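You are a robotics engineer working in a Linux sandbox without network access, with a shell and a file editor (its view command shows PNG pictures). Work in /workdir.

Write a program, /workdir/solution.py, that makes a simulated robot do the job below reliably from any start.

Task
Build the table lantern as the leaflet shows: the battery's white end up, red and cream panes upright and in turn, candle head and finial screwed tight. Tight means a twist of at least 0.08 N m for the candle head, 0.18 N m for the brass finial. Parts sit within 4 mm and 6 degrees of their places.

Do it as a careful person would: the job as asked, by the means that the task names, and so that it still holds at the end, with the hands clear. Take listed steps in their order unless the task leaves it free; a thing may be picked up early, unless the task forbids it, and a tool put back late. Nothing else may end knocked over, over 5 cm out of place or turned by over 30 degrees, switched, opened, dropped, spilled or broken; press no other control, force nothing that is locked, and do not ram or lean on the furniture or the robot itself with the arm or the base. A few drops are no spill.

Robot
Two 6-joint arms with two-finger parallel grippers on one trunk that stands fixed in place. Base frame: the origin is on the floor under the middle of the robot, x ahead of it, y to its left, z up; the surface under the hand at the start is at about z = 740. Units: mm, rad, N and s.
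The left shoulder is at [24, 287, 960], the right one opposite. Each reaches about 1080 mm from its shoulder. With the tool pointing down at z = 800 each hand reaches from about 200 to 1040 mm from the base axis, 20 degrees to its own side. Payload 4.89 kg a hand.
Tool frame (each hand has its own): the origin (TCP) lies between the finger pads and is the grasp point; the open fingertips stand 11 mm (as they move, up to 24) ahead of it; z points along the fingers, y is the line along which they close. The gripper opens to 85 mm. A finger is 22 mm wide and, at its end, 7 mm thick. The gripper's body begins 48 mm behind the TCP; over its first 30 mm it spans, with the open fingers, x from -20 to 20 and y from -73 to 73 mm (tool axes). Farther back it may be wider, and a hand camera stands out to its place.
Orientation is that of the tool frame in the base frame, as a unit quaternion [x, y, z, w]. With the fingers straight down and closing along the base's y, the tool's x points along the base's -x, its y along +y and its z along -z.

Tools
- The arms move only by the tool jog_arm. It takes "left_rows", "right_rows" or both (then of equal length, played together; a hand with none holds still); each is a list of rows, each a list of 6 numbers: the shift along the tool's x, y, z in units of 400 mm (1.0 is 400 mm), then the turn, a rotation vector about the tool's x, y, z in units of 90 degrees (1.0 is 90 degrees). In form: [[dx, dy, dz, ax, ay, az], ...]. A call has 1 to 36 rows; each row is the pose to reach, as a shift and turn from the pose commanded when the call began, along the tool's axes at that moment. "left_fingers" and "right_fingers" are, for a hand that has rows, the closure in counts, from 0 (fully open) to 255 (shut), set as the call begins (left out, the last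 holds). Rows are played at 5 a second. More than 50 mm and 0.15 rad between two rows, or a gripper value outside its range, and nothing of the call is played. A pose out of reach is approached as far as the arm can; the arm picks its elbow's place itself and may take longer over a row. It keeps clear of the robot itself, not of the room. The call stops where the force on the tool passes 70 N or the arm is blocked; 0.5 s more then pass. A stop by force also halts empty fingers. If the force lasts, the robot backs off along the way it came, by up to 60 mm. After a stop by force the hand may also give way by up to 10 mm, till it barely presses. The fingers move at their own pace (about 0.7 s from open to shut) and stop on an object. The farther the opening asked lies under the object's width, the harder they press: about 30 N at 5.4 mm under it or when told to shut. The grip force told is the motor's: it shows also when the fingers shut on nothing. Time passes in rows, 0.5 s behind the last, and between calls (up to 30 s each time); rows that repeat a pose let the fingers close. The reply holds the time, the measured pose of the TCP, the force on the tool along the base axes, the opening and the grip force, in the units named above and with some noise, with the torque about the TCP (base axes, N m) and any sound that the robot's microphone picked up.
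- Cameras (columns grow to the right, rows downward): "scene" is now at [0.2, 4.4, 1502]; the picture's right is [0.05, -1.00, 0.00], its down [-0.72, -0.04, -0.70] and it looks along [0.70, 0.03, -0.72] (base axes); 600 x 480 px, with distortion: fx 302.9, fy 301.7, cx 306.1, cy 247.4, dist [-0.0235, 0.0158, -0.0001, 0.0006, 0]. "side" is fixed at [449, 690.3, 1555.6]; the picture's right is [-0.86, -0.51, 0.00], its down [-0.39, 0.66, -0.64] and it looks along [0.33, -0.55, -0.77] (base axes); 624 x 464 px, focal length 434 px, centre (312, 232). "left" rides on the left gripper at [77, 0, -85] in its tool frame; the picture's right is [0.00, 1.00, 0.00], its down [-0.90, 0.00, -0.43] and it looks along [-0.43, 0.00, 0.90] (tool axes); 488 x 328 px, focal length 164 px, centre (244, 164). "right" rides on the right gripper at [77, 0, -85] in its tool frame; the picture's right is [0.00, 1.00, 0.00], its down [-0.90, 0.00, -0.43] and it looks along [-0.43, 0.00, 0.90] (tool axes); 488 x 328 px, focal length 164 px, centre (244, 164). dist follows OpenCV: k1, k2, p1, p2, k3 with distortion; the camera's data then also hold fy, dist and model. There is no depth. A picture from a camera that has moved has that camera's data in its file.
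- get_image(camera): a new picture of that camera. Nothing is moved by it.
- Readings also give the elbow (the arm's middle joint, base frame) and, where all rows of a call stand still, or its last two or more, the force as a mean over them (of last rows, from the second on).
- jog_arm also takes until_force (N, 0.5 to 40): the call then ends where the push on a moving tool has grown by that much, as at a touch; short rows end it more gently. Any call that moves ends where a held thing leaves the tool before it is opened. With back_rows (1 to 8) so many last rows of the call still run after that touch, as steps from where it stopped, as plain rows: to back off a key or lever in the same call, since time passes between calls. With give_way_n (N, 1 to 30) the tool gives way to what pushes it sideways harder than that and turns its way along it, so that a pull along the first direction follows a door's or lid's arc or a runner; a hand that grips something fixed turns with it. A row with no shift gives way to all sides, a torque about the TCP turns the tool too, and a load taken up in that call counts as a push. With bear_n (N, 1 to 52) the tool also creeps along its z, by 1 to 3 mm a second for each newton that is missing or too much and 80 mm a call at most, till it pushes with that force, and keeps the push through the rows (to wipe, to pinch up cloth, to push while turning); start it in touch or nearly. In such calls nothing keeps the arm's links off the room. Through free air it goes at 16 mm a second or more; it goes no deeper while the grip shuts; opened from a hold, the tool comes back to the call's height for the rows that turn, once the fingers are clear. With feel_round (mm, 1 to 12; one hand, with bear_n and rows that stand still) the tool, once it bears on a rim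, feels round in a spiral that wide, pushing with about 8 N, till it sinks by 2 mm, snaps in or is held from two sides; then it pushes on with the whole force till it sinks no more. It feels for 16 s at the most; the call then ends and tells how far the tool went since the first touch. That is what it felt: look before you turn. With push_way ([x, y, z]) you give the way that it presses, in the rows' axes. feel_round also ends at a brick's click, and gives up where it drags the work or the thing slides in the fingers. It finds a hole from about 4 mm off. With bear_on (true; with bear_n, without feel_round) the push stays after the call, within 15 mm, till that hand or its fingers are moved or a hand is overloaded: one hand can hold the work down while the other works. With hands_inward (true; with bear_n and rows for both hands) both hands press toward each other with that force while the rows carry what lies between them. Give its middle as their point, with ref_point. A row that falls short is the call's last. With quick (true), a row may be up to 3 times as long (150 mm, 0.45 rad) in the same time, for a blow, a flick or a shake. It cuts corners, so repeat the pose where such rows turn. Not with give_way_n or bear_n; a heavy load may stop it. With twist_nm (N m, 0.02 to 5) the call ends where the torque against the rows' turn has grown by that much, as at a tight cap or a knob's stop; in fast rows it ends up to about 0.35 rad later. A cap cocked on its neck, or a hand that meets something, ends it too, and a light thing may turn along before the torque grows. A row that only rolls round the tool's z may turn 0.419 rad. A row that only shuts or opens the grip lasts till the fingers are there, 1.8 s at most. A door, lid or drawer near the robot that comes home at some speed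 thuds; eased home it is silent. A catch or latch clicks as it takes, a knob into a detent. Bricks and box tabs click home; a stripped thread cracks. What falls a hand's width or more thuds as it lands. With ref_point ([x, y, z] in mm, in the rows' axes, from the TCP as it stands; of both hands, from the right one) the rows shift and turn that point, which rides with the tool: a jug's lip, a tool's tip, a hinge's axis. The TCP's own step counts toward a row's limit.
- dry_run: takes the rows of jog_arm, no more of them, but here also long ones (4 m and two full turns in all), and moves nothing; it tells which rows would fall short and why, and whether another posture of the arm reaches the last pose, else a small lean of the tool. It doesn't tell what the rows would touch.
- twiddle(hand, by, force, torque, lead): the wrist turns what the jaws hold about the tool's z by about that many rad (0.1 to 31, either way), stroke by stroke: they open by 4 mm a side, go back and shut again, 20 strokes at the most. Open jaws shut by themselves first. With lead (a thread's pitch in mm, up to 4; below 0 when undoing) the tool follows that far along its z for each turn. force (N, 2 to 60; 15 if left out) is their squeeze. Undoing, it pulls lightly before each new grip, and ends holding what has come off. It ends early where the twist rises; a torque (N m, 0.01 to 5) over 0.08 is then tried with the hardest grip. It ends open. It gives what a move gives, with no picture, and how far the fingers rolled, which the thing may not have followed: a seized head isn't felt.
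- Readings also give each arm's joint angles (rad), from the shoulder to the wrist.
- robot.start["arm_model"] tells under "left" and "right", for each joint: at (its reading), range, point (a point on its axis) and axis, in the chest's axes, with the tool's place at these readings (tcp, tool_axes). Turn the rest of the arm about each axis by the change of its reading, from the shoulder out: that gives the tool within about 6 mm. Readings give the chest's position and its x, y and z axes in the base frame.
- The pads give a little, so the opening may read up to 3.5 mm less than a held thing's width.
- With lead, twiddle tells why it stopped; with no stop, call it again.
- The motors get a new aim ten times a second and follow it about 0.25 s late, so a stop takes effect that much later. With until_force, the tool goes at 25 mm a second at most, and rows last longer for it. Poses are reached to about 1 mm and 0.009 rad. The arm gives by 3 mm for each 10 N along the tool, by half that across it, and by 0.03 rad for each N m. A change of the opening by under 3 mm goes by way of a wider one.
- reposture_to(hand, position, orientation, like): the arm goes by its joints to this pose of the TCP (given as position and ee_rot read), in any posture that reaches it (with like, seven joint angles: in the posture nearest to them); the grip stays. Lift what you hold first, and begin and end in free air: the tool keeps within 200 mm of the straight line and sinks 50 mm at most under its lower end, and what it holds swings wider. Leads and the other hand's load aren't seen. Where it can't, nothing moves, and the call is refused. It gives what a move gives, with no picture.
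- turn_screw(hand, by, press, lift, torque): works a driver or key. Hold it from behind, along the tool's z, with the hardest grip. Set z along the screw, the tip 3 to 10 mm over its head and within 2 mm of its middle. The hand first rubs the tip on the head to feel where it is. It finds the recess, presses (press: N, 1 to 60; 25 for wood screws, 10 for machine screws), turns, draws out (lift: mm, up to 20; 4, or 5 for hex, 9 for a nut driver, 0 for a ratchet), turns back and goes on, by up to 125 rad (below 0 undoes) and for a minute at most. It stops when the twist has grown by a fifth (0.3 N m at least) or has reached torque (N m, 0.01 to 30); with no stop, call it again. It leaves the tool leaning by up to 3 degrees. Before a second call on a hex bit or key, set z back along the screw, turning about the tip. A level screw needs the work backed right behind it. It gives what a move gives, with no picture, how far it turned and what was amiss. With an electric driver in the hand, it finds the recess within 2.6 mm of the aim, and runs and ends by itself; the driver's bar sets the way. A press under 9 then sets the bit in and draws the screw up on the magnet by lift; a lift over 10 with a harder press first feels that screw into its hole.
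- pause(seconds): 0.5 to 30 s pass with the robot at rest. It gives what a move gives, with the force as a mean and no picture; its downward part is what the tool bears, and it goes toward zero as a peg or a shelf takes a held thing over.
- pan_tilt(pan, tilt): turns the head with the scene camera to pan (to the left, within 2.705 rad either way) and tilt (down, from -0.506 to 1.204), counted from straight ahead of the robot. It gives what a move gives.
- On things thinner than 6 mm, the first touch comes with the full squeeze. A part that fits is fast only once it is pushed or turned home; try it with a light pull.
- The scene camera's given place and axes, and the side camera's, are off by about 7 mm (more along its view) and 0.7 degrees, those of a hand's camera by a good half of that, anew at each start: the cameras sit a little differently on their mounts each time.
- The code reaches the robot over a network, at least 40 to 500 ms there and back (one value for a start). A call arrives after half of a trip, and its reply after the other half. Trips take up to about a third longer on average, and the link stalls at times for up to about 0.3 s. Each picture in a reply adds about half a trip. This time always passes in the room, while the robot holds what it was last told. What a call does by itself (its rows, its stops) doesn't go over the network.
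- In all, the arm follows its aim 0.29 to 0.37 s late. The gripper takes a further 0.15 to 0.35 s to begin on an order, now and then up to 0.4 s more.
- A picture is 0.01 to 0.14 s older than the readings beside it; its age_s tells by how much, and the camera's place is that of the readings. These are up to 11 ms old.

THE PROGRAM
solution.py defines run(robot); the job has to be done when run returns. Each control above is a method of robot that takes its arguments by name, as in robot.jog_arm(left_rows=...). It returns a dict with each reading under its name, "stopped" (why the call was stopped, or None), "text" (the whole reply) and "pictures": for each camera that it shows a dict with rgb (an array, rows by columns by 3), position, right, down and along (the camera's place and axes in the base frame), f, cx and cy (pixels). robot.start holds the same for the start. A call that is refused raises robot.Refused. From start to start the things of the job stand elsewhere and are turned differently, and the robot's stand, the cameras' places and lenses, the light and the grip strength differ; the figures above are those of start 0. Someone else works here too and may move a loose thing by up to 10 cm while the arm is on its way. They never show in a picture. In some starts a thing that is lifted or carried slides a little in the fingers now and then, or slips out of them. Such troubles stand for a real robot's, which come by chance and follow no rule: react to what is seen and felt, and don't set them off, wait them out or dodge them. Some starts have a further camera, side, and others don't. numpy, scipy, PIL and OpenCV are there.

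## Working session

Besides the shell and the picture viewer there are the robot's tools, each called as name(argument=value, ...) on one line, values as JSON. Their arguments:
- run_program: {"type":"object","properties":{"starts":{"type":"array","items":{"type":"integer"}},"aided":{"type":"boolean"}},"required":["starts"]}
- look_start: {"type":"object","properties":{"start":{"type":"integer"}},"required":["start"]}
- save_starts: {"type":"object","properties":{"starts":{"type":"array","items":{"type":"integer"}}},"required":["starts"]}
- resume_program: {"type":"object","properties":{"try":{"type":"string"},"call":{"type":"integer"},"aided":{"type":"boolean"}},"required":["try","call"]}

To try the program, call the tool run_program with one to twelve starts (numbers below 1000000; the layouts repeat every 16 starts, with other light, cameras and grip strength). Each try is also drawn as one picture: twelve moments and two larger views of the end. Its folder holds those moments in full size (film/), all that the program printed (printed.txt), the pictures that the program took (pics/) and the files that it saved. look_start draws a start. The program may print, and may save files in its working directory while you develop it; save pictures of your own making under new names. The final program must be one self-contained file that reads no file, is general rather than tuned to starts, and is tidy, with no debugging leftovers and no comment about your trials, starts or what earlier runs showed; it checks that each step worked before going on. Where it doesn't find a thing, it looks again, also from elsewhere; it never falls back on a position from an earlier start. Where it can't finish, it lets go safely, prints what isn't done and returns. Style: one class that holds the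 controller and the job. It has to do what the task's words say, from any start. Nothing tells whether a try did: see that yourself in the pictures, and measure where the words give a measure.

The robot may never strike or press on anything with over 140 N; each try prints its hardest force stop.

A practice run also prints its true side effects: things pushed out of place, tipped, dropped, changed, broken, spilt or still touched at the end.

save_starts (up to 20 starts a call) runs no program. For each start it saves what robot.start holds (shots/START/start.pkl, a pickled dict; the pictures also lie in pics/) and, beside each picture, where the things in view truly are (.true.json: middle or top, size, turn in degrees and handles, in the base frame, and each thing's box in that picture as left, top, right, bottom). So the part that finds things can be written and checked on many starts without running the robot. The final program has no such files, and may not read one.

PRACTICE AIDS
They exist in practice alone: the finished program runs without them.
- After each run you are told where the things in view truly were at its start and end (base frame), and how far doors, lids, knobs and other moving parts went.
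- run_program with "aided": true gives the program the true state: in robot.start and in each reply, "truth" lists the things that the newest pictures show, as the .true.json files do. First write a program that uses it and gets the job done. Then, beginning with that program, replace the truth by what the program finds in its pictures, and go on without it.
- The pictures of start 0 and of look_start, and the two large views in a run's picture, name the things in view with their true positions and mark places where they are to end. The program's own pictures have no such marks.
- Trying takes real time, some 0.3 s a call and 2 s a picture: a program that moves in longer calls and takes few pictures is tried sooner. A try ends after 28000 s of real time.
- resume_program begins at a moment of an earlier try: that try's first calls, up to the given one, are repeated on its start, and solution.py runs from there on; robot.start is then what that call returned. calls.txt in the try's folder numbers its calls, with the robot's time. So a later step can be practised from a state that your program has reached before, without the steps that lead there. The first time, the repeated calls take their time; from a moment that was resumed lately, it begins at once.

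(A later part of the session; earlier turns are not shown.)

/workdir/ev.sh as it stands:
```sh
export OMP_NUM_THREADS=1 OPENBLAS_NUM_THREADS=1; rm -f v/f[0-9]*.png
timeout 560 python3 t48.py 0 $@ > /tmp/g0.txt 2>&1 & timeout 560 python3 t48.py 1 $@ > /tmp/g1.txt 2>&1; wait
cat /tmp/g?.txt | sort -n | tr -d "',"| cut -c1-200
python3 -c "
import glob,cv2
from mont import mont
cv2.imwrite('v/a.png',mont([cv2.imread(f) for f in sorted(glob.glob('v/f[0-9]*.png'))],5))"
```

```bash
cd /workdir && diff -u src_v10/c_controller.py src/c_controller.py | head -700
```

```text
--- src_v10/c_controller.py	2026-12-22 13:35:56.555380037 +0000
+++ src/c_controller.py	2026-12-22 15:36:14.676783726 +0000
@@ -17,8 +17,8 @@
 
 def new_part(kind, pose, frame):
     """A thing on the table. Its frame is the rack or base that it sits in, its origin where it was taken."""
-    return Record(kind=kind, pose=pose, frame=frame, missing=False, tight=False, looks=LOOKS.get(kind),
-                  origin=Record(frame=frame, pose=pose))
+    return Record(kind=kind, pose=pose, frame=frame, origin=Record(frame=frame, pose=pose), seat=None,
+                  looks=LOOKS.get(kind), missing=False, hemmed=False, tight=False)
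 
 
 def top_of(part):
@@ -58,7 +58,7 @@
 ATTEMPTS = 7
 
 
-def standing_grasps(kind):
+def standing_grasps(kind, _):
     """The ways to pinch a part that stands; tool is the tool's pose in the part's frame."""
     rule = GRIPS[kind]
     for height, tilt, yaw in itertools.product(rule.heights, rule.tilts, rule.yaws):
@@ -68,23 +68,37 @@
                      opening=rule.width + rule.spare, cost=cost)
 
 
+def grasps_at(kind, pose, pinch, ways, tilt, width, **facts):
+    """Grasps from above with the jaws closing along one of the ways on a point of a part in this pose."""
+    solids = hand_solids(width)
+    palm = [planes_of(solid) for solid in solids[6:]]
+    for way in ways:
+        tool, down = shift(*carry(pose, pinch)), unit(way * way[2] - UP)
+        tool[:3, :3] = np.c_[np.cross(way, down), way, down]
+        tool = tool @ turn("y", -tilt) @ shift(z=12 - fingertips(width))
+        lowest = carry(tool, np.concatenate(solids[:2]))[:, 2].min()
+        tool = inverse(pose) @ shift(z=max(0.0, TABLE - 0.3 - lowest)) @ tool
+        if clearance(carry(inverse(tool), MODELS[kind].skin), 0, palm) > 2:
+            yield Record(tool=tool, pinch=pinch, width=width, **facts)
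+
+
 def toppled_grasps(kind, pose):
     """The ways to pinch a part that lies in this pose: slanted near its top, or straight anywhere."""
-    (top, width, spare), shape = GRIPS[kind].toppled, MODELS[kind]
+    top, width, spare = GRIPS[kind].toppled
     across = pose[:3, 0] if kind == "pane" else unit(np.cross(UP, pose[:3, 2]))
     ways = ring(12, 1, 0) @ pose[:3, :3].T if kind != "pane" and abs(pose[2, 2]) > 0.9 else (across, -across)
     pinches = [(top, tilt) for tilt in (0, 15, 30, 45, 58, -15, -30, -45, -58)]
     pinches += [(height, tilt) for height in (0.6 * top, 0.2 * top) for tilt in (0, 30, -30)]
-    for way, (height, tilt), opening in itertools.product(ways, pinches, (width + spare, width + 7)):
-        tool, down = shift(*carry(pose, UP * height)), unit(way * way[2] - UP)
-        tool[:3, :3] = np.c_[np.cross(way, down), way, down]
-        tool = tool @ turn("y", -tilt) @ shift(z=12 - fingertips(width))
-        lowest = carry(tool, np.concatenate(hand_solids(width)[:2]))[:, 2].min()
-        tool = inverse(pose) @ shift(z=max(0.0, TABLE - 0.3 - lowest)) @ tool
-        palm = [planes_of(solid) for solid in hand_solids(width)[6:]]
-        if clearance(carry(inverse(tool), shape.skin), 0, palm) > 2:
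-            cost = 0.5 * abs(tilt) + 12 * (tilt < 0) + 25 * (height != top) + 25 * (opening < width + spare)
-            yield Record(tool=tool, pinch=UP * height, width=width, slack=10, opening=opening, cost=cost)
+    for (height, tilt), opening in itertools.product(pinches, (width + spare, width + 7)):
+        cost = 0.5 * abs(tilt) + 12 * (tilt < 0) + 25 * (height != top) + 25 * (opening < width + spare)
+        yield from grasps_at(kind, pose, UP * height, ways, tilt, width, slack=10, opening=opening, cost=cost)
+
+
+def face_grasps(kind, pose):
+    """The ways to pinch a pane that leans steeply in this pose by its faces."""
+    for pinch, tilt in itertools.product(sheet((-18, 18), (62, 12, 113)), (0, 30, -30)):
+        yield from grasps_at(kind, pose, pinch, (pose[:3, 1], -pose[:3, 1]), tilt, 4, slack=4, opening=24,
+                             cost=0.5 * abs(tilt) + 0.3 * abs(pinch[2] - 62))
 
 
 class LanternBuilder:
@@ -99,6 +113,7 @@
         self.held = None
         self.breakage = False
         self.overview = []
+        self.pressed = []
         self.table = None
         self.wall = np.inf
 
@@ -404,13 +419,25 @@
         self.note("  track", part.kind, fit, fit.pose[:2, 3] - part.pose[:2, 3])  # dev
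         if fit.support < (0.65 if part.kind in RACKS else 0.45):
             return False
+        self.adopt(part, fit)
+        return True
+
+    def adopt(self, part, fit):
         self.set_pose(part, fit.pose)
         for member, seen in zip(self.members(part), getattr(fit, "members", ())):
             self.note("  in rack", seen, seen.pose[:3, 3] - member.pose[:3, 3])  # dev
             member.missing = seen.support < 0.4 and seen.seen > 20
             if seen.support > 0.55 and seen.seen > 20:
                 member.pose = seen.pose
-        return True
+
+    def remeasure(self, parts, views):
+        """Corrects the poses of the large ones among the parts, where the views show them well."""
+        for part in parts:
+            if not part.frame and MODELS[part.kind].radius > 50:
+                fit = self.fit_in_place(part, part.pose, views, 4)
+                self.note("  remeasured", part.kind, fit, fit.pose[:2, 3] - part.pose[:2, 3])  # dev
+                if fit.support > 0.7 and fit.seen > 100:
+                    self.adopt(part, fit)
 
     def viewpoint(self, hand, target, height, yaw, tilt=0):
         """A pose from which the hand looks along its fingers at the target; None if there is none."""
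@@ -505,6 +532,7 @@
 
     def loose_fits(self, part, views, seats, hint, reach):
         """Fits of a part that may lie anyhow near a hinted pose or be in one of the seats, best first."""
+        self.remeasure(self.others(part), views)
         shape, looks, solids = MODELS[part.kind], part.looks, self.obstacles(part)
         slender, place = part.kind in ("post", "pane"), middle_of(shape, hint)
         guesses = [hint] + ([] if slender else [fit.pose for fit in self.candidates(part, views)[:2]])
@@ -524,7 +552,8 @@
             if looks and standing(fit.pose) and not slender:
                 colour = max(colour, colour_score(shape, fit.pose[None, :3, 3], fit.pose, masked)[0])
             fit.merit = (sureness(fit) + 0.7 * np.clip(colour, 0, 0.6)
-                         + (0.1 if seated else -buried(shape, fit.pose, solids)))
+                         + (0.1 if seated else -buried(shape, fit.pose, solids))
+                         - 0.3 * (on_grid(self.table, middle_of(shape, fit.pose)) < 40))
             self.note("  loose", part.kind, fit, round(colour, 2), seated, round(fit.merit, 2))  # dev
             fits.append(fit)
         return sorted(fits, key=lambda fit: -fit.merit)
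@@ -536,7 +565,7 @@
         part.pose, best = shift(*part.pose[:2, 3]), Record(merit=0.5, pose=None)
 
         def gap(one, other):
-            return np.linalg.norm((middle_of(shape, one) - middle_of(shape, other))[:2])
+            return np.linalg.norm((middle_of(shape, one) - middle_of(shape, other)) * (1, 1, 0.6))
 
         while best.merit < 0.72 and len(tried) < 7 and (hints or offsets):
             if hints:
@@ -643,11 +672,10 @@
         return np.inf if room < 1.5 else (max(0, 25 - spare) + 3 * max(0, 15 - room)
                                           + abs(stance.roll) / 30)
 
-    def plan_grasp(self, part, starts, goals, rise, anyhow=False, yielding=None):
+    def plan_grasp(self, part, starts, goals, rise, style=None, yielding=None):
         """The best grasp that takes the part from one of the starts to one of the goals, or None.
 
-        With anyhow, a part that stands is pinched like one that lies. The fingers may nudge what
-        stands in a yielding rack.
+        The style lists the grasps to choose from. The fingers may nudge what stands in a yielding rack.
         """
         solids, known, best = self.obstacles(yielding or part), {}, Record(cost=np.inf)
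 
@@ -666,9 +694,9 @@
             return all(self.room(hand, shift(z=height) @ pose @ grasp.tool, grasp.opening, solids) > 0
                        for height in range(30, 220, 30))
 
-        stands = standing(starts[0]) and not anyhow
-        grasps = standing_grasps(part.kind) if stands else toppled_grasps(part.kind, starts[0])
-        for grasp, hand in itertools.product(sorted(grasps, key=lambda one: one.cost), HANDS):
+        style = style or (standing_grasps if standing(starts[0]) else toppled_grasps)
+        grasps = sorted(style(part.kind, starts[0]), key=lambda one: one.cost)
+        for grasp, hand in itertools.product(grasps, HANDS):
             if grasp.cost < best.cost:
                 cost, start = cheapest(hand, grasp, starts, GRIPS[part.kind].lift + 5)
                 cost += grasp.cost
@@ -742,91 +770,142 @@
 
     def take(self, part, goals, rise):
         """Takes a part up in a grip with which it can come down on a goal from the rise above it."""
-        for _ in range(6):
-            ready = standing(part.pose) or part.kind == "pane"
-            final = goals if standing(part.pose) else [shift(z=EDGE_GRIP_GAP) @ goal for goal in goals]
-            grasp = ready and self.plan_grasp(part, [part.pose], final, rise)
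-            if not grasp and part.kind == "pane" and part.frame:
-                grasp = self.plan_grasp(part, [part.pose], final, rise, yielding=part.frame)
+        raised = [shift(z=EDGE_GRIP_GAP) @ goal for goal in goals]
+        for _ in range(7):
+            grasp = standing(part.pose) and self.plan_grasp(part, [part.pose], goals, rise)
+            if not grasp and part.kind == "pane":
+                grasp = (self.plan_grasp(part, [part.pose], goals, rise, yielding=part.frame) if part.frame
+                         else self.plan_grasp(part, [part.pose], raised, rise, toppled_grasps))
             if grasp:
                 self.pick(part, grasp)
                 if not part.origin.frame:
                     self.skim(goals[0][:3, 3])
                 return
-            self.rearrange(part, final, rise)
+            if not self.rearrange(part, raised, rise):
+                self.make_room(part)
+            if not part.frame:
+                self.search(part)
         raise RuntimeError(f"no hand can take the {part.kind} to its place")
 
-    def rearrange(self, part, final, rise):
-        """Stands a part on a free spot or, failing that, lays it so that it can be stood up."""
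-        shape, grasp = MODELS[part.kind], None
-        goals = self.free_places(part, self.nearer_hand(part.pose[:3, 3]))
+    def spread_out(self, part, pose, places):
+        """The pose carried to each of the places on the table at which the part would have room."""
+        shape, solids = MODELS[part.kind], self.obstacles(part)
+        pose = shift(*-middle_of(shape, pose)[:2], -carry(pose, shape.skin)[:, 2].min()) @ pose
+        skins = [carry(place @ pose, shape.skin) for place in places]
+        return [place @ pose for place, skin in zip(places, skins)
+                if clearance(skin, 0, solids) > 12 and on_grid(self.table, skin).min() > 10]
+
+    def rearrangements(self, part, raised, rise):
+        """Goals on the table for a part that cannot go straight to its place, each with a style of grasp.
+
+        At best it is stood up, else laid so that it can be, else just lifted off what it leans on.
+        """
+        places = self.free_places(part, self.nearer_hand(part.pose[:3, 3]))
         if part.kind != "pane":
-            final, rise = goals, 20
-            grasp = self.plan_grasp(part, [part.pose], goals, rise)
-            if not grasp and standing(part.pose):
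-                grasp = self.plan_grasp(part, [part.pose], goals, rise, anyhow=True)
-        if not grasp:
-            flat, solids = lying(shape, part.pose), self.obstacles(part)
-            flat = shift(*-middle_of(shape, flat)[:2], -TABLE) @ flat
-            starts = [goal @ flat for goal in goals]
-            starts = [pose for pose in starts if clearance(carry(pose, shape.skin), 0, solids) > 12
-                      and on_grid(self.table, carry(pose, shape.skin)).min() > 10]
-            after = starts and self.plan_grasp(part, starts, final, rise)
-            goals = [after.start] if after else []
-            grasp = self.plan_grasp(part, [part.pose], goals, 20, anyhow=True)
-        if grasp:
-            self.pick(part, grasp)
-            self.put_down(goals)
-        elif standing(part.pose):
-            raise LookupError(f"no hand can take the {part.kind} as it stands")
+            raised, rise = places, 20
+            yield places, None
+            if standing(part.pose):
+                yield places, toppled_grasps
+        starts = self.spread_out(part, lying(MODELS[part.kind], part.pose), places)
+        if after := starts and self.plan_grasp(part, starts, raised, rise):
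+            yield [after.start], toppled_grasps
+        if part.kind in ("post", "pane") and not part.frame and top_of(part) > TABLE + 35:
+            places = self.spread_out(part, part.pose, places)
+            yield places, toppled_grasps
+            if part.kind == "pane":
+                yield places, face_grasps
+
+    def rearrange(self, part, raised, rise):
+        """Puts a part where it is easier to take. Tells whether a hand could."""
+        for goals, style in self.rearrangements(part, raised, rise):
+            if grasp := self.plan_grasp(part, [part.pose], goals, 20, style):
+                self.pick(part, grasp)
+                self.put_down(goals)
+                return True
+        return False
+
+    def make_room(self, part):
+        """Frees a part that no hand can pinch: sets its neighbours in first, moves one, or draws it away."""
+        base, skin, part.hemmed = self.parts["base"], carry(part.pose, MODELS[part.kind].skin), True
+
+        def gap(other):
+            return KDTree(skin).query(carry(other.pose, MODELS[other.kind].skin))[0].min()
+
+        near = sorted((one for one in self.others(part, base) if one.kind in SEATS and not one.hemmed), key=gap)
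+        racked = [other for other in near if other.kind == part.kind]
+        loose = [other for other in near if not other.frame and gap(other) < 70]
+        if racked and gap(racked[0]) < 130 and np.hypot(*(skin - base.pose[:3, 3]).T[:2]).min() > 66:
+            for other in racked[::-1]:
+                self.persist(self.install, other, other.seat)
+            return
+        plan = (part.kind == "pane" and not part.frame or not standing(part.pose)) and self.plan_drag(part)
+        if plan and (plan.room > 10 or not loose):
+            self.drag(part, plan)
+        elif loose:
+            self.banish(loose[0], skin.mean(axis=0), 190 + MODELS[loose[0].kind].radius)
         else:
-            self.drag(part)
-        self.search(part)
+            raise LookupError(f"no hand can get at the {part.kind}")
 
-    def plan_drag(self, part):
-        """A hand, its pose with the shut fingertips on a part, and a way that draws the part clear."""
+    def banish(self, part, place, distance):
+        """Moves a standing part to a free spot that lies at least this far from a place."""
+        room = self.free_table(part) - MODELS[part.kind].radius
+        reach = np.min([away(SHOULDERS[hand]) for hand in HANDS], axis=0)
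+        cost = (away(part.pose[:3, 3]) + 8 * np.maximum(45 - room, 0) + 50 * np.maximum(10 - room, 0)
+                + 20 * np.maximum(distance - away(place), 0) + 5 * np.maximum(reach - 800, 0))
+        spot = upright(*GRID.reshape(-1, 3)[cost.argmin()], yaw_of(part.pose))
+        self.note("park", part.kind, spot[:3, 3], cost.min())  # dev
+        self.persist(self.move, part, spot)
+
+    def drag_ways(self, part, hand):
+        """The level shifts that a lying part is free to make, as (cost, shift, room at the end)."""
         shape, solids = MODELS[part.kind], self.obstacles(part)
-        skin, middle = carry(part.pose, shape.skin), middle_of(shape, part.pose)
-        flat, hand = carry(lying(shape, part.pose), shape.skin), self.nearer_hand(middle)
+        skin, flat = carry(part.pose, shape.skin), carry(lying(shape, part.pose), shape.skin)
         tight, ways = min(clearance(skin, 0, solids), 3) - 1.5, []
         for way in np.concatenate([ring(16, length, 0) for length in (40, 80, 120)]):
             swept = np.concatenate([skin + way * share for share in np.linspace(0.1, 1, 10)])
-            if clearance(swept, 0, solids) > tight and on_grid(self.table, flat + way).min() > 15:
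-                far = np.linalg.norm((middle + way - SHOULDERS[hand])[:2])
-                ways.append((0.05 * np.linalg.norm(way) + 0.15 * max(far - 660, 0)
-                             - min(clearance(flat + way, 0, solids), 50), way))
-        best = Record(cost=np.inf)
+            climb = next((z for z in (0, 8) if clearance(swept + UP * z, 0, solids) > tight), None)
+            if climb is not None and on_grid(self.table, flat + way).min() > 15:
+                far = np.linalg.norm((flat.mean(axis=0) + way - SHOULDERS[hand])[:2])
+                room = min(clearance(flat + way, 0, solids), 50)
+                ways.append((0.05 * np.linalg.norm(way) + 0.15 * max(far - 660, 0) + 2 * climb - room, way, room))
+        return sorted(ways, key=lambda entry: entry[0])
+
+    def plan_drag(self, part):
+        """A hand, its pose with the shut fingertips on a part, and a way to draw the part; or None."""
+        shape, solids = MODELS[part.kind], self.obstacles(part)
+        skin, middle = carry(part.pose, shape.skin), middle_of(shape, part.pose)
+        hand, best = self.nearer_hand(middle), Record(cost=np.inf)
         spots = carry(part.pose, sheet((0, -18, 18) if part.kind == "pane" else (0,),
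                                        shape.height * np.array([0.5, 0.3, 0.7, 0.1, 0.9])))
-        for (cost, way), spot in itertools.product(sorted(ways, key=lambda entry: entry[0])[:8], spots):
+        for (cost, way, room), spot in itertools.product(self.drag_ways(part, hand)[:8], spots):
             top = skin[np.linalg.norm((skin - spot)[:, :2], axis=1) < 12, 2].max()
-            cost += 0.5 * (top - TABLE) + 0.1 * np.linalg.norm(spot - middle - 30 * unit(way))
-            for tilt, yaw in itertools.product((0, 25), range(0, 360, 30)):
+            cost += (0.5 * (top - TABLE) + 0.1 * np.linalg.norm(spot - middle - 30 * unit(way))
+                     + 20 * sum(np.linalg.norm(spot - old) < 12 for old in self.pressed))
+            for tilt, yaw in itertools.product((0, 25, 40), range(0, 360, 30)):
                 if cost + tilt / 2 < best.cost:
-                    pose = shift(*spot[:2], top + 2) @ downward(yaw, tilt) @ shift(z=-fingertips(0))
-                    effort = max(self.comfort(hand, shift(*way * share) @ pose, 0, solids, 30)
-                                 for share in (0, 0.33, 0.67, 1))
-                    if cost + tilt / 2 + effort / 2 < best.cost:
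-                        best = Record(cost=cost + tilt / 2 + effort / 2, hand=hand, pose=pose, way=way)
-        if best.cost == np.inf:
-            raise LookupError(f"no hand can take the {part.kind} as it lies")
-        self.note("plan drag", hand, P(best.pose), best.way, round(best.cost))  # dev
-        return best
+                    pose = (shift(*spot[:2], top + 2) @ downward(yaw, tilt)
+                            @ shift(-10 * bool(tilt), 0, -fingertips(0)))
+                    effort = tilt + max(self.comfort(hand, shift(*way * share) @ pose, 0, solids, 30)
+                                        for share in (0, 0.33, 0.67, 1))
+                    if cost + effort / 2 < best.cost:
+                        best = Record(cost=cost + effort / 2, hand=hand, pose=pose, spot=spot, way=way, room=room)
+        self.note("plan drag", best.cost < np.inf and (hand, P(best.pose), best.way, round(best.cost), round(best.room)))  # dev
+        return best if best.cost < np.inf else None
 
-    def drag(self, part):
+    def drag(self, part, plan):
         """Draws a part that lies too close to something into the open, under the shut fingertips."""
-        plan = self.plan_drag(part)
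         hand, above = plan.hand, top_of(part) + 50 - plan.pose[2, 3]
         lookout = shift(z=max(above, SAFE_HEIGHT - plan.pose[2, 3])) @ plan.pose
         self.sight(part, self.look_from(hand, lookout), 2)
+        self.pressed.append(plan.spot)
         self.set_jaws(hand, 0)
         self.settle(hand, shift(z=above) @ plan.pose)
         if not self.feel(hand, shift(z=3) @ plan.pose, 3, 4):
             self.lower(hand, 20, 3, step=1.2)
         self.note("  pressed", P(self.aim[hand]), self.readings[hand + "_wrist_force"])  # dev
         for _ in range(int(np.linalg.norm(plan.way) / 39)):
-            poses = [shift(*unit(plan.way) * step) @ self.aim[hand] for step in range(0, 41, 4)]
-            self.play(hand, poses, bear_n=4)
+            steps = np.maximum(np.arange(-24, 41, 4), 0)
+            self.play(hand, [shift(*unit(plan.way) * step) @ self.aim[hand] for step in steps], bear_n=4)
             self.aim[hand] = self.tool(hand)
             self.note("  dragged", P(self.aim[hand]), self.readings[hand + "_wrist_force"])  # dev
         self.rise(hand, above)
@@ -1115,13 +1194,7 @@
         self.note("site", site, cost.min(), on_grid(left, site), on_grid(right, site))  # dev
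         for part in loose:
             if np.linalg.norm(part.pose[:2, 3] - site[:2]) < needs[part.kind]:
-                room = self.free_table(part) - MODELS[part.kind].radius
-                cost = (away(part.pose[:3, 3]) + 8 * np.maximum(45 - room, 0) + 50 * np.maximum(10 - room, 0)
-                        + 20 * np.maximum(needs[part.kind] + 20 - away(site), 0)
-                        + 5 * np.maximum(np.minimum(left, right) - 800, 0))
-                place = upright(*GRID.reshape(-1, 3)[cost.argmin()], yaw_of(part.pose))
-                self.note("park", part.kind, place[:3, 3], cost.min())  # dev
-                self.persist(self.move, part, place)
+                self.banish(part, site, needs[part.kind] + 20)
         if np.linalg.norm(base.pose[:2, 3] - site[:2]) > 4:
             toward = site - SHOULDERS["right"]
             self.persist(self.move, base, upright(*site, np.degrees(np.arctan2(toward[1], toward[0]))))
@@ -1177,14 +1250,18 @@
         for hand in rough:
             self.calibrate_camera(hand)
 
+    def install_all(self, parts, seats):
+        for part, seat in zip(parts, seats):
+            part.seat = seat
+        for part in parts:
+            self.persist(self.install, part, part.seat)
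+
     def build(self):
         """Sets the parts in, in the leaflet's order."""
         for kind, height in (("battery", 32.5), ("candle head", 54.3), ("chimney", 26)):
             self.persist(self.install, self.parts[kind], shift(z=height))
-        for number, seat in enumerate(POST_SEATS):
-            self.persist(self.install, self.parts[f"post {number}"], seat)
-        for pane, seat in zip(self.sort_panes(), PANE_SEATS[::2] + PANE_SEATS[1::2]):
-            self.persist(self.install, pane, seat)
+        self.install_all(self.members(self.parts["post rack"]), POST_SEATS)
+        self.install_all(self.sort_panes(), PANE_SEATS[::2] + PANE_SEATS[1::2])
         for kind, height in (("crown", 142), ("roof", 160), ("finial", 206)):
             self.persist(self.install, self.parts[kind], shift(z=height))
         self.square_up()
```

```bash
cd /workdir && (bash ev.sh > /tmp/ev_out.txt 2>&1 &) ; sed -n 1,420p src/c_controller.py
```

```text
# ---------------------------------------------------------------- the job

def grip_rule(heights, width, yaws=range(0, 360, 15), tilts=(0, 15, 30), spare=24, lift=12, toppled=None):
    """Where and how a standing part is pinched, how much wider the jaws open, how far it is lifted,
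    and the height, width and spare opening of the pinch if it has toppled."""
    return Record(heights=heights, width=width, yaws=yaws, tilts=tilts, spare=spare, lift=lift,
                  toppled=toppled or (heights[0], width, 16))


def seat_rule(entry, force, short=4.0, twist=None, lead=None):
    """The height from which a part goes straight down, its push, how far short it may stop,
    and for a screwed part the twist (N m) that it is given and its thread's pitch."""
    return Record(entry=entry, force=force, short=short, twist=twist, lead=lead)


def new_part(kind, pose, frame):
    """A thing on the table. Its frame is the rack or base that it sits in, its origin where it was taken."""
    return Record(kind=kind, pose=pose, frame=frame, origin=Record(frame=frame, pose=pose), seat=None,
                  looks=LOOKS.get(kind), missing=False, hemmed=False, tight=False)


def top_of(part):
    return carry(part.pose, MODELS[part.kind].skin)[:, 2].max()


GRIPS = {
    "base": grip_rule((48,), 25),
    "battery": grip_rule((42,), 14, toppled=(35, 14, 16)),
    "candle head": grip_rule((26,), 34, tilts=(0,)),
    "chimney": grip_rule((86,), 53, spare=22, toppled=(76, 53, 16)),
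    "post": grip_rule((120, 127), 19, yaws=(60, 90, 120, 240, 270, 300), spare=11, lift=30,
                      toppled=(105, 20, 20)),
    "pane": grip_rule((106, 114, 122), 4, yaws=(0, 180), spare=14, lift=28, toppled=(105, 60, 11)),
    "crown": grip_rule((42,), 24, yaws=range(0, 360, 60)),
    "roof": grip_rule((46,), 46, yaws=range(0, 360, 60), tilts=(0,)),
    "finial": grip_rule((19.5,), 26, tilts=(0,), toppled=(18, 26, 22)),
}
SEATS = {
    "battery": seat_rule(65, 6, short=12),
    "candle head": seat_rule(81, 5, short=8, twist=0.13, lead=1.5),
    "chimney": seat_rule(120, 6, short=3),
    "post": seat_rule(26, 10),
    "pane": seat_rule(152.5, 6, short=55),
    "crown": seat_rule(152.5, 10, short=3),
    "roof": seat_rule(220, 8),
    "finial": seat_rule(220.5, 5, short=10.5, twist=0.26, lead=1.25),
}
CONTENTS = {kind: 6 if kind in ("post", "pane") else 1 for kind in SEATS}
RACKS = {"post rack": Record(member="post", seats=POST_RACK, pitch=70, play=(1.2, 1.2, 0, 0.7, 0.7, 1.5)),
         "pane rack": Record(member="pane", seats=PANE_RACK, pitch=35, play=(0.8, 0.5, 0, 2.5, 0.3, 0.5))}
PROBES = [(0, 0), (0, 0), (0, 1.5), (0, -1.5), (1.5, 0), (-1.5, 0), (0, 0),
          (1.5, 2.6), (-1.5, -2.6), (-1.5, 2.6), (1.5, -2.6), (3, 0), (-3, 0)]
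SURVEY_OFFSETS = [(0, 0), (110, -90), (-60, 80), (60, 150)]
SAFE_HEIGHT = TABLE + 200
EDGE_GRIP_GAP = 42
ATTEMPTS = 7


def standing_grasps(kind, _):
    """The ways to pinch a part that stands; tool is the tool's pose in the part's frame."""
    rule = GRIPS[kind]
    for height, tilt, yaw in itertools.product(rule.heights, rule.tilts, rule.yaws):
        cost = tilt + 2.5 * (height - rule.heights[0]) + 8 * (kind == "post" and yaw % 180 != 90)
        tool = shift(z=height) @ downward(yaw, tilt) @ shift(z=12 - fingertips(rule.width))
        yield Record(tool=tool, pinch=UP * height, width=rule.width, slack=3,
                     opening=rule.width + rule.spare, cost=cost)


def grasps_at(kind, pose, pinch, ways, tilt, width, **facts):
    """Grasps from above with the jaws closing along one of the ways on a point of a part in this pose."""
    solids = hand_solids(width)
    palm = [planes_of(solid) for solid in solids[6:]]
    for way in ways:
        tool, down = shift(*carry(pose, pinch)), unit(way * way[2] - UP)
        tool[:3, :3] = np.c_[np.cross(way, down), way, down]
        tool = tool @ turn("y", -tilt) @ shift(z=12 - fingertips(width))
        lowest = carry(tool, np.concatenate(solids[:2]))[:, 2].min()
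        tool = inverse(pose) @ shift(z=max(0.0, TABLE - 0.3 - lowest)) @ tool
        if clearance(carry(inverse(tool), MODELS[kind].skin), 0, palm) > 2:
            yield Record(tool=tool, pinch=pinch, width=width, **facts)


def toppled_grasps(kind, pose):
    """The ways to pinch a part that lies in this pose: slanted near its top, or straight anywhere."""
    top, width, spare = GRIPS[kind].toppled
    across = pose[:3, 0] if kind == "pane" else unit(np.cross(UP, pose[:3, 2]))
    ways = ring(12, 1, 0) @ pose[:3, :3].T if kind != "pane" and abs(pose[2, 2]) > 0.9 else (across, -across)
    pinches = [(top, tilt) for tilt in (0, 15, 30, 45, 58, -15, -30, -45, -58)]
    pinches += [(height, tilt) for height in (0.6 * top, 0.2 * top) for tilt in (0, 30, -30)]
    for (height, tilt), opening in itertools.product(pinches, (width + spare, width + 7)):
        cost = 0.5 * abs(tilt) + 12 * (tilt < 0) + 25 * (height != top) + 25 * (opening < width + spare)
        yield from grasps_at(kind, pose, UP * height, ways, tilt, width, slack=10, opening=opening, cost=cost)


def face_grasps(kind, pose):
    """The ways to pinch a pane that leans steeply in this pose by its faces."""
    for pinch, tilt in itertools.product(sheet((-18, 18), (62, 12, 113)), (0, 30, -30)):
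        yield from grasps_at(kind, pose, pinch, (pose[:3, 1], -pose[:3, 1]), tilt, 4, slack=4, opening=24,
                             cost=0.5 * abs(tilt) + 0.3 * abs(pinch[2] - 62))


class LanternBuilder:
    """Controls the two arms and builds the lantern with them."""

    def __init__(self, robot):
        self.robot = robot
        self.readings = dict(robot.start)
        self.aim = {hand: self.tool(hand) for hand in HANDS}
        self.lenses = {hand: Record(error=np.zeros(7), white=None) for hand in HANDS}
        self.parts = {}
        self.held = None
        self.breakage = False
        self.overview = []
        self.pressed = []
        self.table = None
        self.wall = np.inf

    # ------------------------------------------------------------ moving

    def call(self, control, **arguments):
        reply = getattr(self.robot, control)(**arguments)
        self.readings.update(reply)
        self.breakage |= "crash" in reply["text"]
        if self.held:
            self.set_pose(self.held.part, self.tool(self.held.hand) @ self.held.pose)
        return reply

    def tool(self, hand):
        rotation = Rotation.from_quat(self.readings[hand + "_ee_rot"])
        return twist(self.readings[hand + "_position"], rotation.as_rotvec())

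    def opening(self, hand):
        return float(np.clip(self.readings[hand + "_grip_width"], 0, 85))

    def loaded(self, hand):
        return bool(self.held) and self.held.hand == hand

    def play(self, hand, poses, **options):
        """Takes the tool through the poses. Gives the reason if the move was stopped."""
        stopped = None
        while poses and not stopped:
            batch, poses = poses[:20], poses[20:]
            steps = [inverse(self.aim[hand]) @ pose for pose in batch]
            rows = [np.r_[step[:3, 3] / 400, rotvec_of(step) / (np.pi / 2)].tolist() for step in steps]
            stopped = self.call("jog_arm", **{hand + "_rows": rows}, **options)["stopped"]
            miss = inverse(batch[-1]) @ self.tool(hand)
            arrived = np.linalg.norm(miss[:3, 3]) < 5 and np.linalg.norm(rotvec_of(miss)) < 0.02
            self.aim[hand] = batch[-1] if arrived and not stopped else self.tool(hand)
            if self.loaded(hand) and not self.holding(stopped):
                kind, self.held = self.held.part.kind, None
                raise RuntimeError(f"the {kind} slipped out of the fingers")
            if poses and not arrived and not stopped:
                self.note("  SHORT", P(batch[-1]), P(self.aim[hand]), self.readings[hand + "_joint angles"])  # dev
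                if np.linalg.norm(miss[:3, 3]) > 40:
                    raise RuntimeError(f"the {hand} arm does not follow")
                poses = straight_way(hand, self.aim[hand], poses[0], 30) + poses[1:]
        return stopped

    def holding(self, stopped):
        """Whether the last move's readings say that the part is still in the fingers."""
        narrowed = self.held.width - self.opening(self.held.hand)
        return "left the tool" not in (stopped or "") and narrowed < min(self.held.width / 2, 9)

    def glide(self, hand, *goals, step=40):
        """Moves through free air, in straight lines from goal to goal."""
        poses = [self.aim[hand]]
        for goal in goals:
            poses += straight_way(hand, poses[-1], goal, step)
        stopped = self.play(hand, poses[1:] + poses[-1:])
        if stopped:
            raise RuntimeError(f"the {hand} arm was stopped: {stopped}")

    def feel(self, hand, goal, force, step):
        """Moves toward the goal until the tool meets this force. Tells whether it did."""
        return bool(self.play(hand, straight_way(hand, self.aim[hand], goal, step), until_force=force))

    def rise(self, hand, height, step=12):
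        self.glide(hand, shift(z=height) @ self.aim[hand], step=step)

    def lower(self, hand, depth, force, step=2.5):
        return self.feel(hand, shift(z=-depth) @ self.aim[hand], force, step)

    def settle(self, hand, goal, tip=(0, 0, 0), tolerance=0.6):
        """Corrects the tool's pose until a point that rides with it is where the goal puts it."""
        for _ in range(8):
            tool = self.tool(hand)
            miss, lean = carry(goal, tip) - carry(tool, tip), rotvec_of(goal @ inverse(tool))
            if np.hypot(*miss[:2]) < tolerance and abs(miss[2]) < 1.2 and np.linalg.norm(lean) < 0.009:
                break
            self.aim[hand] = tool
            better = nudged(tool, np.r_[miss, lean * (np.linalg.norm(lean) > 0.005)], carry(tool, tip))
            self.play(hand, straight_way(hand, tool, better, 10))
            tolerance += 0.04
        self.aim[hand] = self.tool(hand)

    def set_jaws(self, hand, opening):
        counts = int(np.clip(round(255 * (1 - opening / 85.5)), 0, 255))
        self.play(hand, [self.aim[hand]] * 2, **{hand + "_fingers": counts})

    def room(self, hand, pose, opening, solids):
        """The distance from the hand, the wrist and what is held to the table, the wall and solids."""
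        points, room = hand_skin(int(np.ceil(opening / 2) * 2))
        if self.loaded(hand):
            skin = carry(self.held.pose, MODELS[self.held.part.kind].skin)
            points, room = np.r_[points, skin], np.r_[room, np.full(len(skin), 2)]
        points, room = np.r_[carry(pose, points), posture(hand, pose).joints], np.r_[room, 65, 65, 65]
        heights = points[:, 2] - TABLE
        fingertip = room == 0
        least = min(np.where(fingertip, 20 * (heights + 1), heights - room).min(),
                    (self.wall - points[:, 1] - room).min())
        return min(least, clearance(points, room, solids)) if least > -3 else least

    def reachable(self, hand, pose):
        """The pose, drawn in as far as the arm's reach and the wall on the left need."""
        for _ in range(2):
            pose = shift(y=min(0.0, self.wall - 75 - posture(hand, pose).joints[:, 1].max())) @ pose
        return within_reach(hand, pose)

    def travel(self, hand, goal):
        """Parks the other hand and takes this one to the goal, or as near as it can get."""
        self.park(HANDS[hand == "left"])
        self.cross(hand, self.reachable(hand, goal))

    def park(self, hand):
        if np.linalg.norm(self.aim[hand][:3, 3] - PARKED[hand][:3, 3]) > 20:
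            self.cross(hand, PARKED[hand])

    def detour(self, hand, ends):
        """Poses to pass between two ends if the straight way strains the arm or comes near the wall."""
        def excess(poses):
            legs = zip([ends[0], *poses], [*poses, ends[1]])
            stances = [posture(hand, pose) for leg in legs for pose in straight_way(hand, *leg, 30)]
            return max(max(stance.joints[:, 1].max() - self.wall + 72, 5 * (stance.bend - 53),
                           abs(stance.roll) - 174, -15 - stance.spare, 0) for stance in stances)

        if not excess([]):
            return []
        plumb = [self.reachable(hand, shift(*pose[:3, 3]) @ downward(yaw_of(pose))) for pose in ends]
        options = [[shift(y=-aside) @ pose for pose in poses] for aside, poses in
                   ((0, []), (40, ends), (90, ends), (0, plumb), (60, plumb), (140, plumb))]
        return min(options, key=lambda poses: excess(poses) // 2)

    def cross(self, hand, goal):
        """Goes up, across and down to the goal, by the lowest way that is well clear."""
        start, opening, loaded = self.aim[hand], self.opening(hand), self.loaded(hand)
        solids, margin = self.obstacles(), 35 if loaded and self.held.part.kind == "pane" else 22
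        ends = min(25, *(self.room(hand, pose, opening, solids) - 3 for pose in (start, goal)))
        lowest = max(start[2, 3], goal[2, 3])
        if not loaded and np.linalg.norm((goal - start)[:2, 3]) > 30:
            lowest = max(lowest, SAFE_HEIGHT)
        best = None
        for height in lowest + np.array([0, 15, 30, 60, 90, 120, 160, 200, 250]):
            tops = [self.reachable(hand, shift(z=height - pose[2, 3]) @ pose) for pose in (start, goal)]
            tops[1:1] = self.detour(hand, tops)
            up, *across, down = (min(self.room(hand, pose, opening, solids)
                                     for pose in straight_way(hand, *leg, 30))
                                 for leg in zip([start, *tops], [*tops, goal]))
            spare = min(min(across) - margin, min(up, down) - ends)
            if best is None or spare > best[0] + 0.5:
                best = spare, min(across), tops
            if spare >= 0:
                break
        if best[1] < 3:
            raise RuntimeError(f"the {hand} arm finds no clear way")
        self.glide(hand, *best[2], goal, step=28 if loaded else 45)

    def skim(self, place):
        """Feels its way toward a place with the held part low over the table, as far as that is clear."""
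        held, hand, solids = self.held, self.held.hand, self.obstacles()
        lift = TABLE + self.headroom(held.part, held.grasp) - held.part.pose[2, 3]
        first, way = shift(z=max(lift, 0)) @ self.aim[hand], (place - held.part.pose[:3, 3]) * (1, 1, 0)

        def clear(pose):
            return attainable(hand, pose) and all(
                self.room(hand, shift(z=height) @ pose, held.width, solids) > 11 for height in (0, 70, 140))

        poses = [shift(*unit(way) * length) @ first for length in np.arange(0, np.linalg.norm(way), 10)]
        poses = list(itertools.takewhile(clear, poses))
        if len(poses) > 2:
            self.glide(hand, first, step=12)
            self.feel(hand, poses[-1], 4, 10)

    # ------------------------------------------------------------ what is where

    def members(self, frame):
        return [part for part in self.parts.values() if part.frame is frame]

    def shape_of(self, frame):
        return assembly(MODELS[frame.kind], [(MODELS[part.kind], inverse(frame.pose) @ part.pose)
                                             for part in self.members(frame)])

    def set_pose(self, frame, pose):
        for part in self.members(frame):
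            part.pose = pose @ inverse(frame.pose) @ part.pose
        frame.pose = pose

    def others(self, *left_out):
        return [part for part in self.parts.values()
                if not any(one is part or one is part.frame for one in left_out)]

    def obstacles(self, *left_out, with_held=False):
        left_out += (self.held.part,) if self.held and not with_held else ()
        return [planes for part in self.others(*left_out)
                for planes in carried_planes(MODELS[part.kind], part.pose)]

    def free_table(self, *movable):
        """For each cell, its distance from the table's rim and from all but the movable parts."""
        free = self.table > 0
        for part in self.others(*movable):
            sides = ConvexHull(carry(part.pose, MODELS[part.kind].skin)[:, :2]).equations
            free &= (GRID[..., :2] @ sides[:, :2].T + sides[:, 2]).max(axis=-1) > 0
        return depth_inside(free)

    def free_places(self, part, hand):
        """Upright poses at some roomy places on the table, well within the hand's reach."""
        need, room = MODELS[part.kind].radius + 10, self.free_table(part)
        merit = (np.minimum(room, max(75, need + 15)) - 20 * np.maximum(need - room, 0)
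                 - 0.4 * np.maximum(away(SHOULDERS[hand]) - 660, 0) - 0.01 * away(part.pose[:3, 3])
                 - 2 * np.maximum(GRID[..., 1] - self.wall + 230, 0))
        spots, least = [], merit.max() - 100
        while len(spots) < 6 and merit.max() > least:
            spots.append(GRID.reshape(-1, 3)[merit.argmax()])
            merit[away(spots[-1]) < 55] = -np.inf
        return [upright(*spot, yaw) for spot in spots for yaw in range(0, 360, 20)]

    # ------------------------------------------------------------ looking

    def look(self, hand):
        picture = self.robot.get_image(camera=hand)["pictures"][hand]
        view = make_view(picture, self.lenses[hand], self.opening(hand))
        if self.loaded(hand):
            self.set_pose(self.held.part, view.tool @ self.held.pose)
        return view

    def look_from(self, hand, pose):
        self.travel(hand, pose)
        if self.opening(hand) < 80 and not self.loaded(hand):
            self.set_jaws(hand, 85)
        return self.look(hand)

    def survey(self, offset=(0, 0)):
        """Looks over the whole table from high up, with both hands."""
        def station(hand, x, y, tilt):
            return self.look_from(hand, shift(x + offset[0], y + offset[1], 1110) @ downward(0, tilt))

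        self.overview = [station("right", 620, -300, 12), station("right", 650, -20, 8),
                         station("left", 600, 120, 12), station("left", 730, 400, 5)]
        if self.table is None:
            corner = table_corner(self.overview)
            self.table = np.minimum(GRID[..., :2] - corner, corner + TABLE_SIZE - GRID[..., :2]).min(axis=-1)
            self.wall = corner[1] + TABLE_SIZE[1] + 15
        self.overview.append(station("left", 600, min(self.wall - 190, 640), 12))

    def candidates(self, part, views, near=False):
        """Fits at the places on the table where the views may show the part standing, best first."""
        shape, others = self.shape_of(part), self.others(part)
        solids = self.obstacles(part, with_held=True)

        def allowed(places):
            free = on_grid(self.table, places) > -10
            if near:
                free &= np.linalg.norm((places - part.pose[:3, 3])[:, :2], axis=1) < 130
            return free & (distances(places + (0, 0, 5), solids).min(axis=0) > min(shape.radius / 2, 20))

        masked = [without(view, others) for view in views] if shape.radius < 50 else views
        count = 1 if shape.radius > 50 else 2 if near else 5
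        found = []
        for colour, pose in colour_candidates(shape, yaw_of(part.pose), masked, allowed, count):
            fit = self.fit_in_place(part, pose, views, 8)
            self.note("  candidate", part.kind, round(colour, 2), fit)  # dev
            if colour > 0.15 and fit.support > 0.35:
                found.append((colour + fit.support, fit))
        return [fit for _, fit in sorted(found, key=lambda entry: -entry[0])]

    def fit_in_place(self, part, pose, views, spread):
        """Fits a resting thing that may be shifted and turned a little from a pose."""
        shape = self.shape_of(part) if standing(pose) else LOOSE_MODELS[part.kind]
        solids = self.obstacles(part, with_held=True)
        yaw = min(spread / 2, 3) * bool(shape.period) if standing(pose) else spread * 50 / shape.height
        spread = freedom(spread, spread, yaw=yaw)
        if part.kind not in RACKS:
            return fit_pose(shape, pose, views, spread, solids, (0, 0, shape.height / 2))
        fit = self.fit_rack(part, pose, views, spread, solids)
        for step in (RACKS[part.kind].pitch, -RACKS[part.kind].pitch):
            other = self.fit_rack(part, fit.pose @ shift(y=step), views, spread, solids)
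            while sureness(other) > sureness(fit):
                fit, other = other, self.fit_rack(part, other.pose @ shift(y=step), views, spread, solids)
        return fit

    def fit_rack(self, rack, pose, views, spread, solids):
        """Fits a rack, and then each part as it stands in it. The support is that of them all."""
        shape, member = MODELS[rack.kind], MODELS[RACKS[rack.kind].member]
        seats = [inverse(rack.pose) @ part.pose for part in self.members(rack)]

        def cover(pose, but=None):
            return solids + [planes for seat in seats if seat is not but
                             for planes in carried_planes(member, pose @ seat)]

        fit = fit_pose(shape, pose, views, spread, cover(pose))
        fit.members = [fit_pose(member, fit.pose @ seat, views,
                                freedom(*RACKS[rack.kind].play, axes=fit.pose @ seat),
                                cover(fit.pose, seat) + carried_planes(shape, fit.pose)) for seat in seats]
        fit.seen, met = np.sum([(one.seen, one.seen * one.support) for one in [fit, *fit.members]], axis=0)
        fit.support = met / max(fit.seen, 6)
        return fit

    def track(self, part, view, spread=3.0):
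        """Measures a resting thing anew, also if it has moved. Tells whether the view shows it."""
        fit = self.fit_in_place(part, part.pose, [view], spread)
        sure = 0.85 if part.kind in RACKS else 0.78 if MODELS[part.kind].radius < 35 else 0.6
        if fit.support < sure and fit.seen > 12 and standing(part.pose) and part.kind not in ("post", "pane"):
            self.note("  poor", part.kind, fit)  # dev
            for found in self.candidates(part, [view], near=True):
                found = self.fit_in_place(part, found.pose, [view], spread)
                if found.support > max(fit.support + 0.05, 0.55) and found.seen > 12:
                    fit = found
        self.note("  track", part.kind, fit, fit.pose[:2, 3] - part.pose[:2, 3])  # dev
        if fit.support < (0.65 if part.kind in RACKS else 0.45):
```

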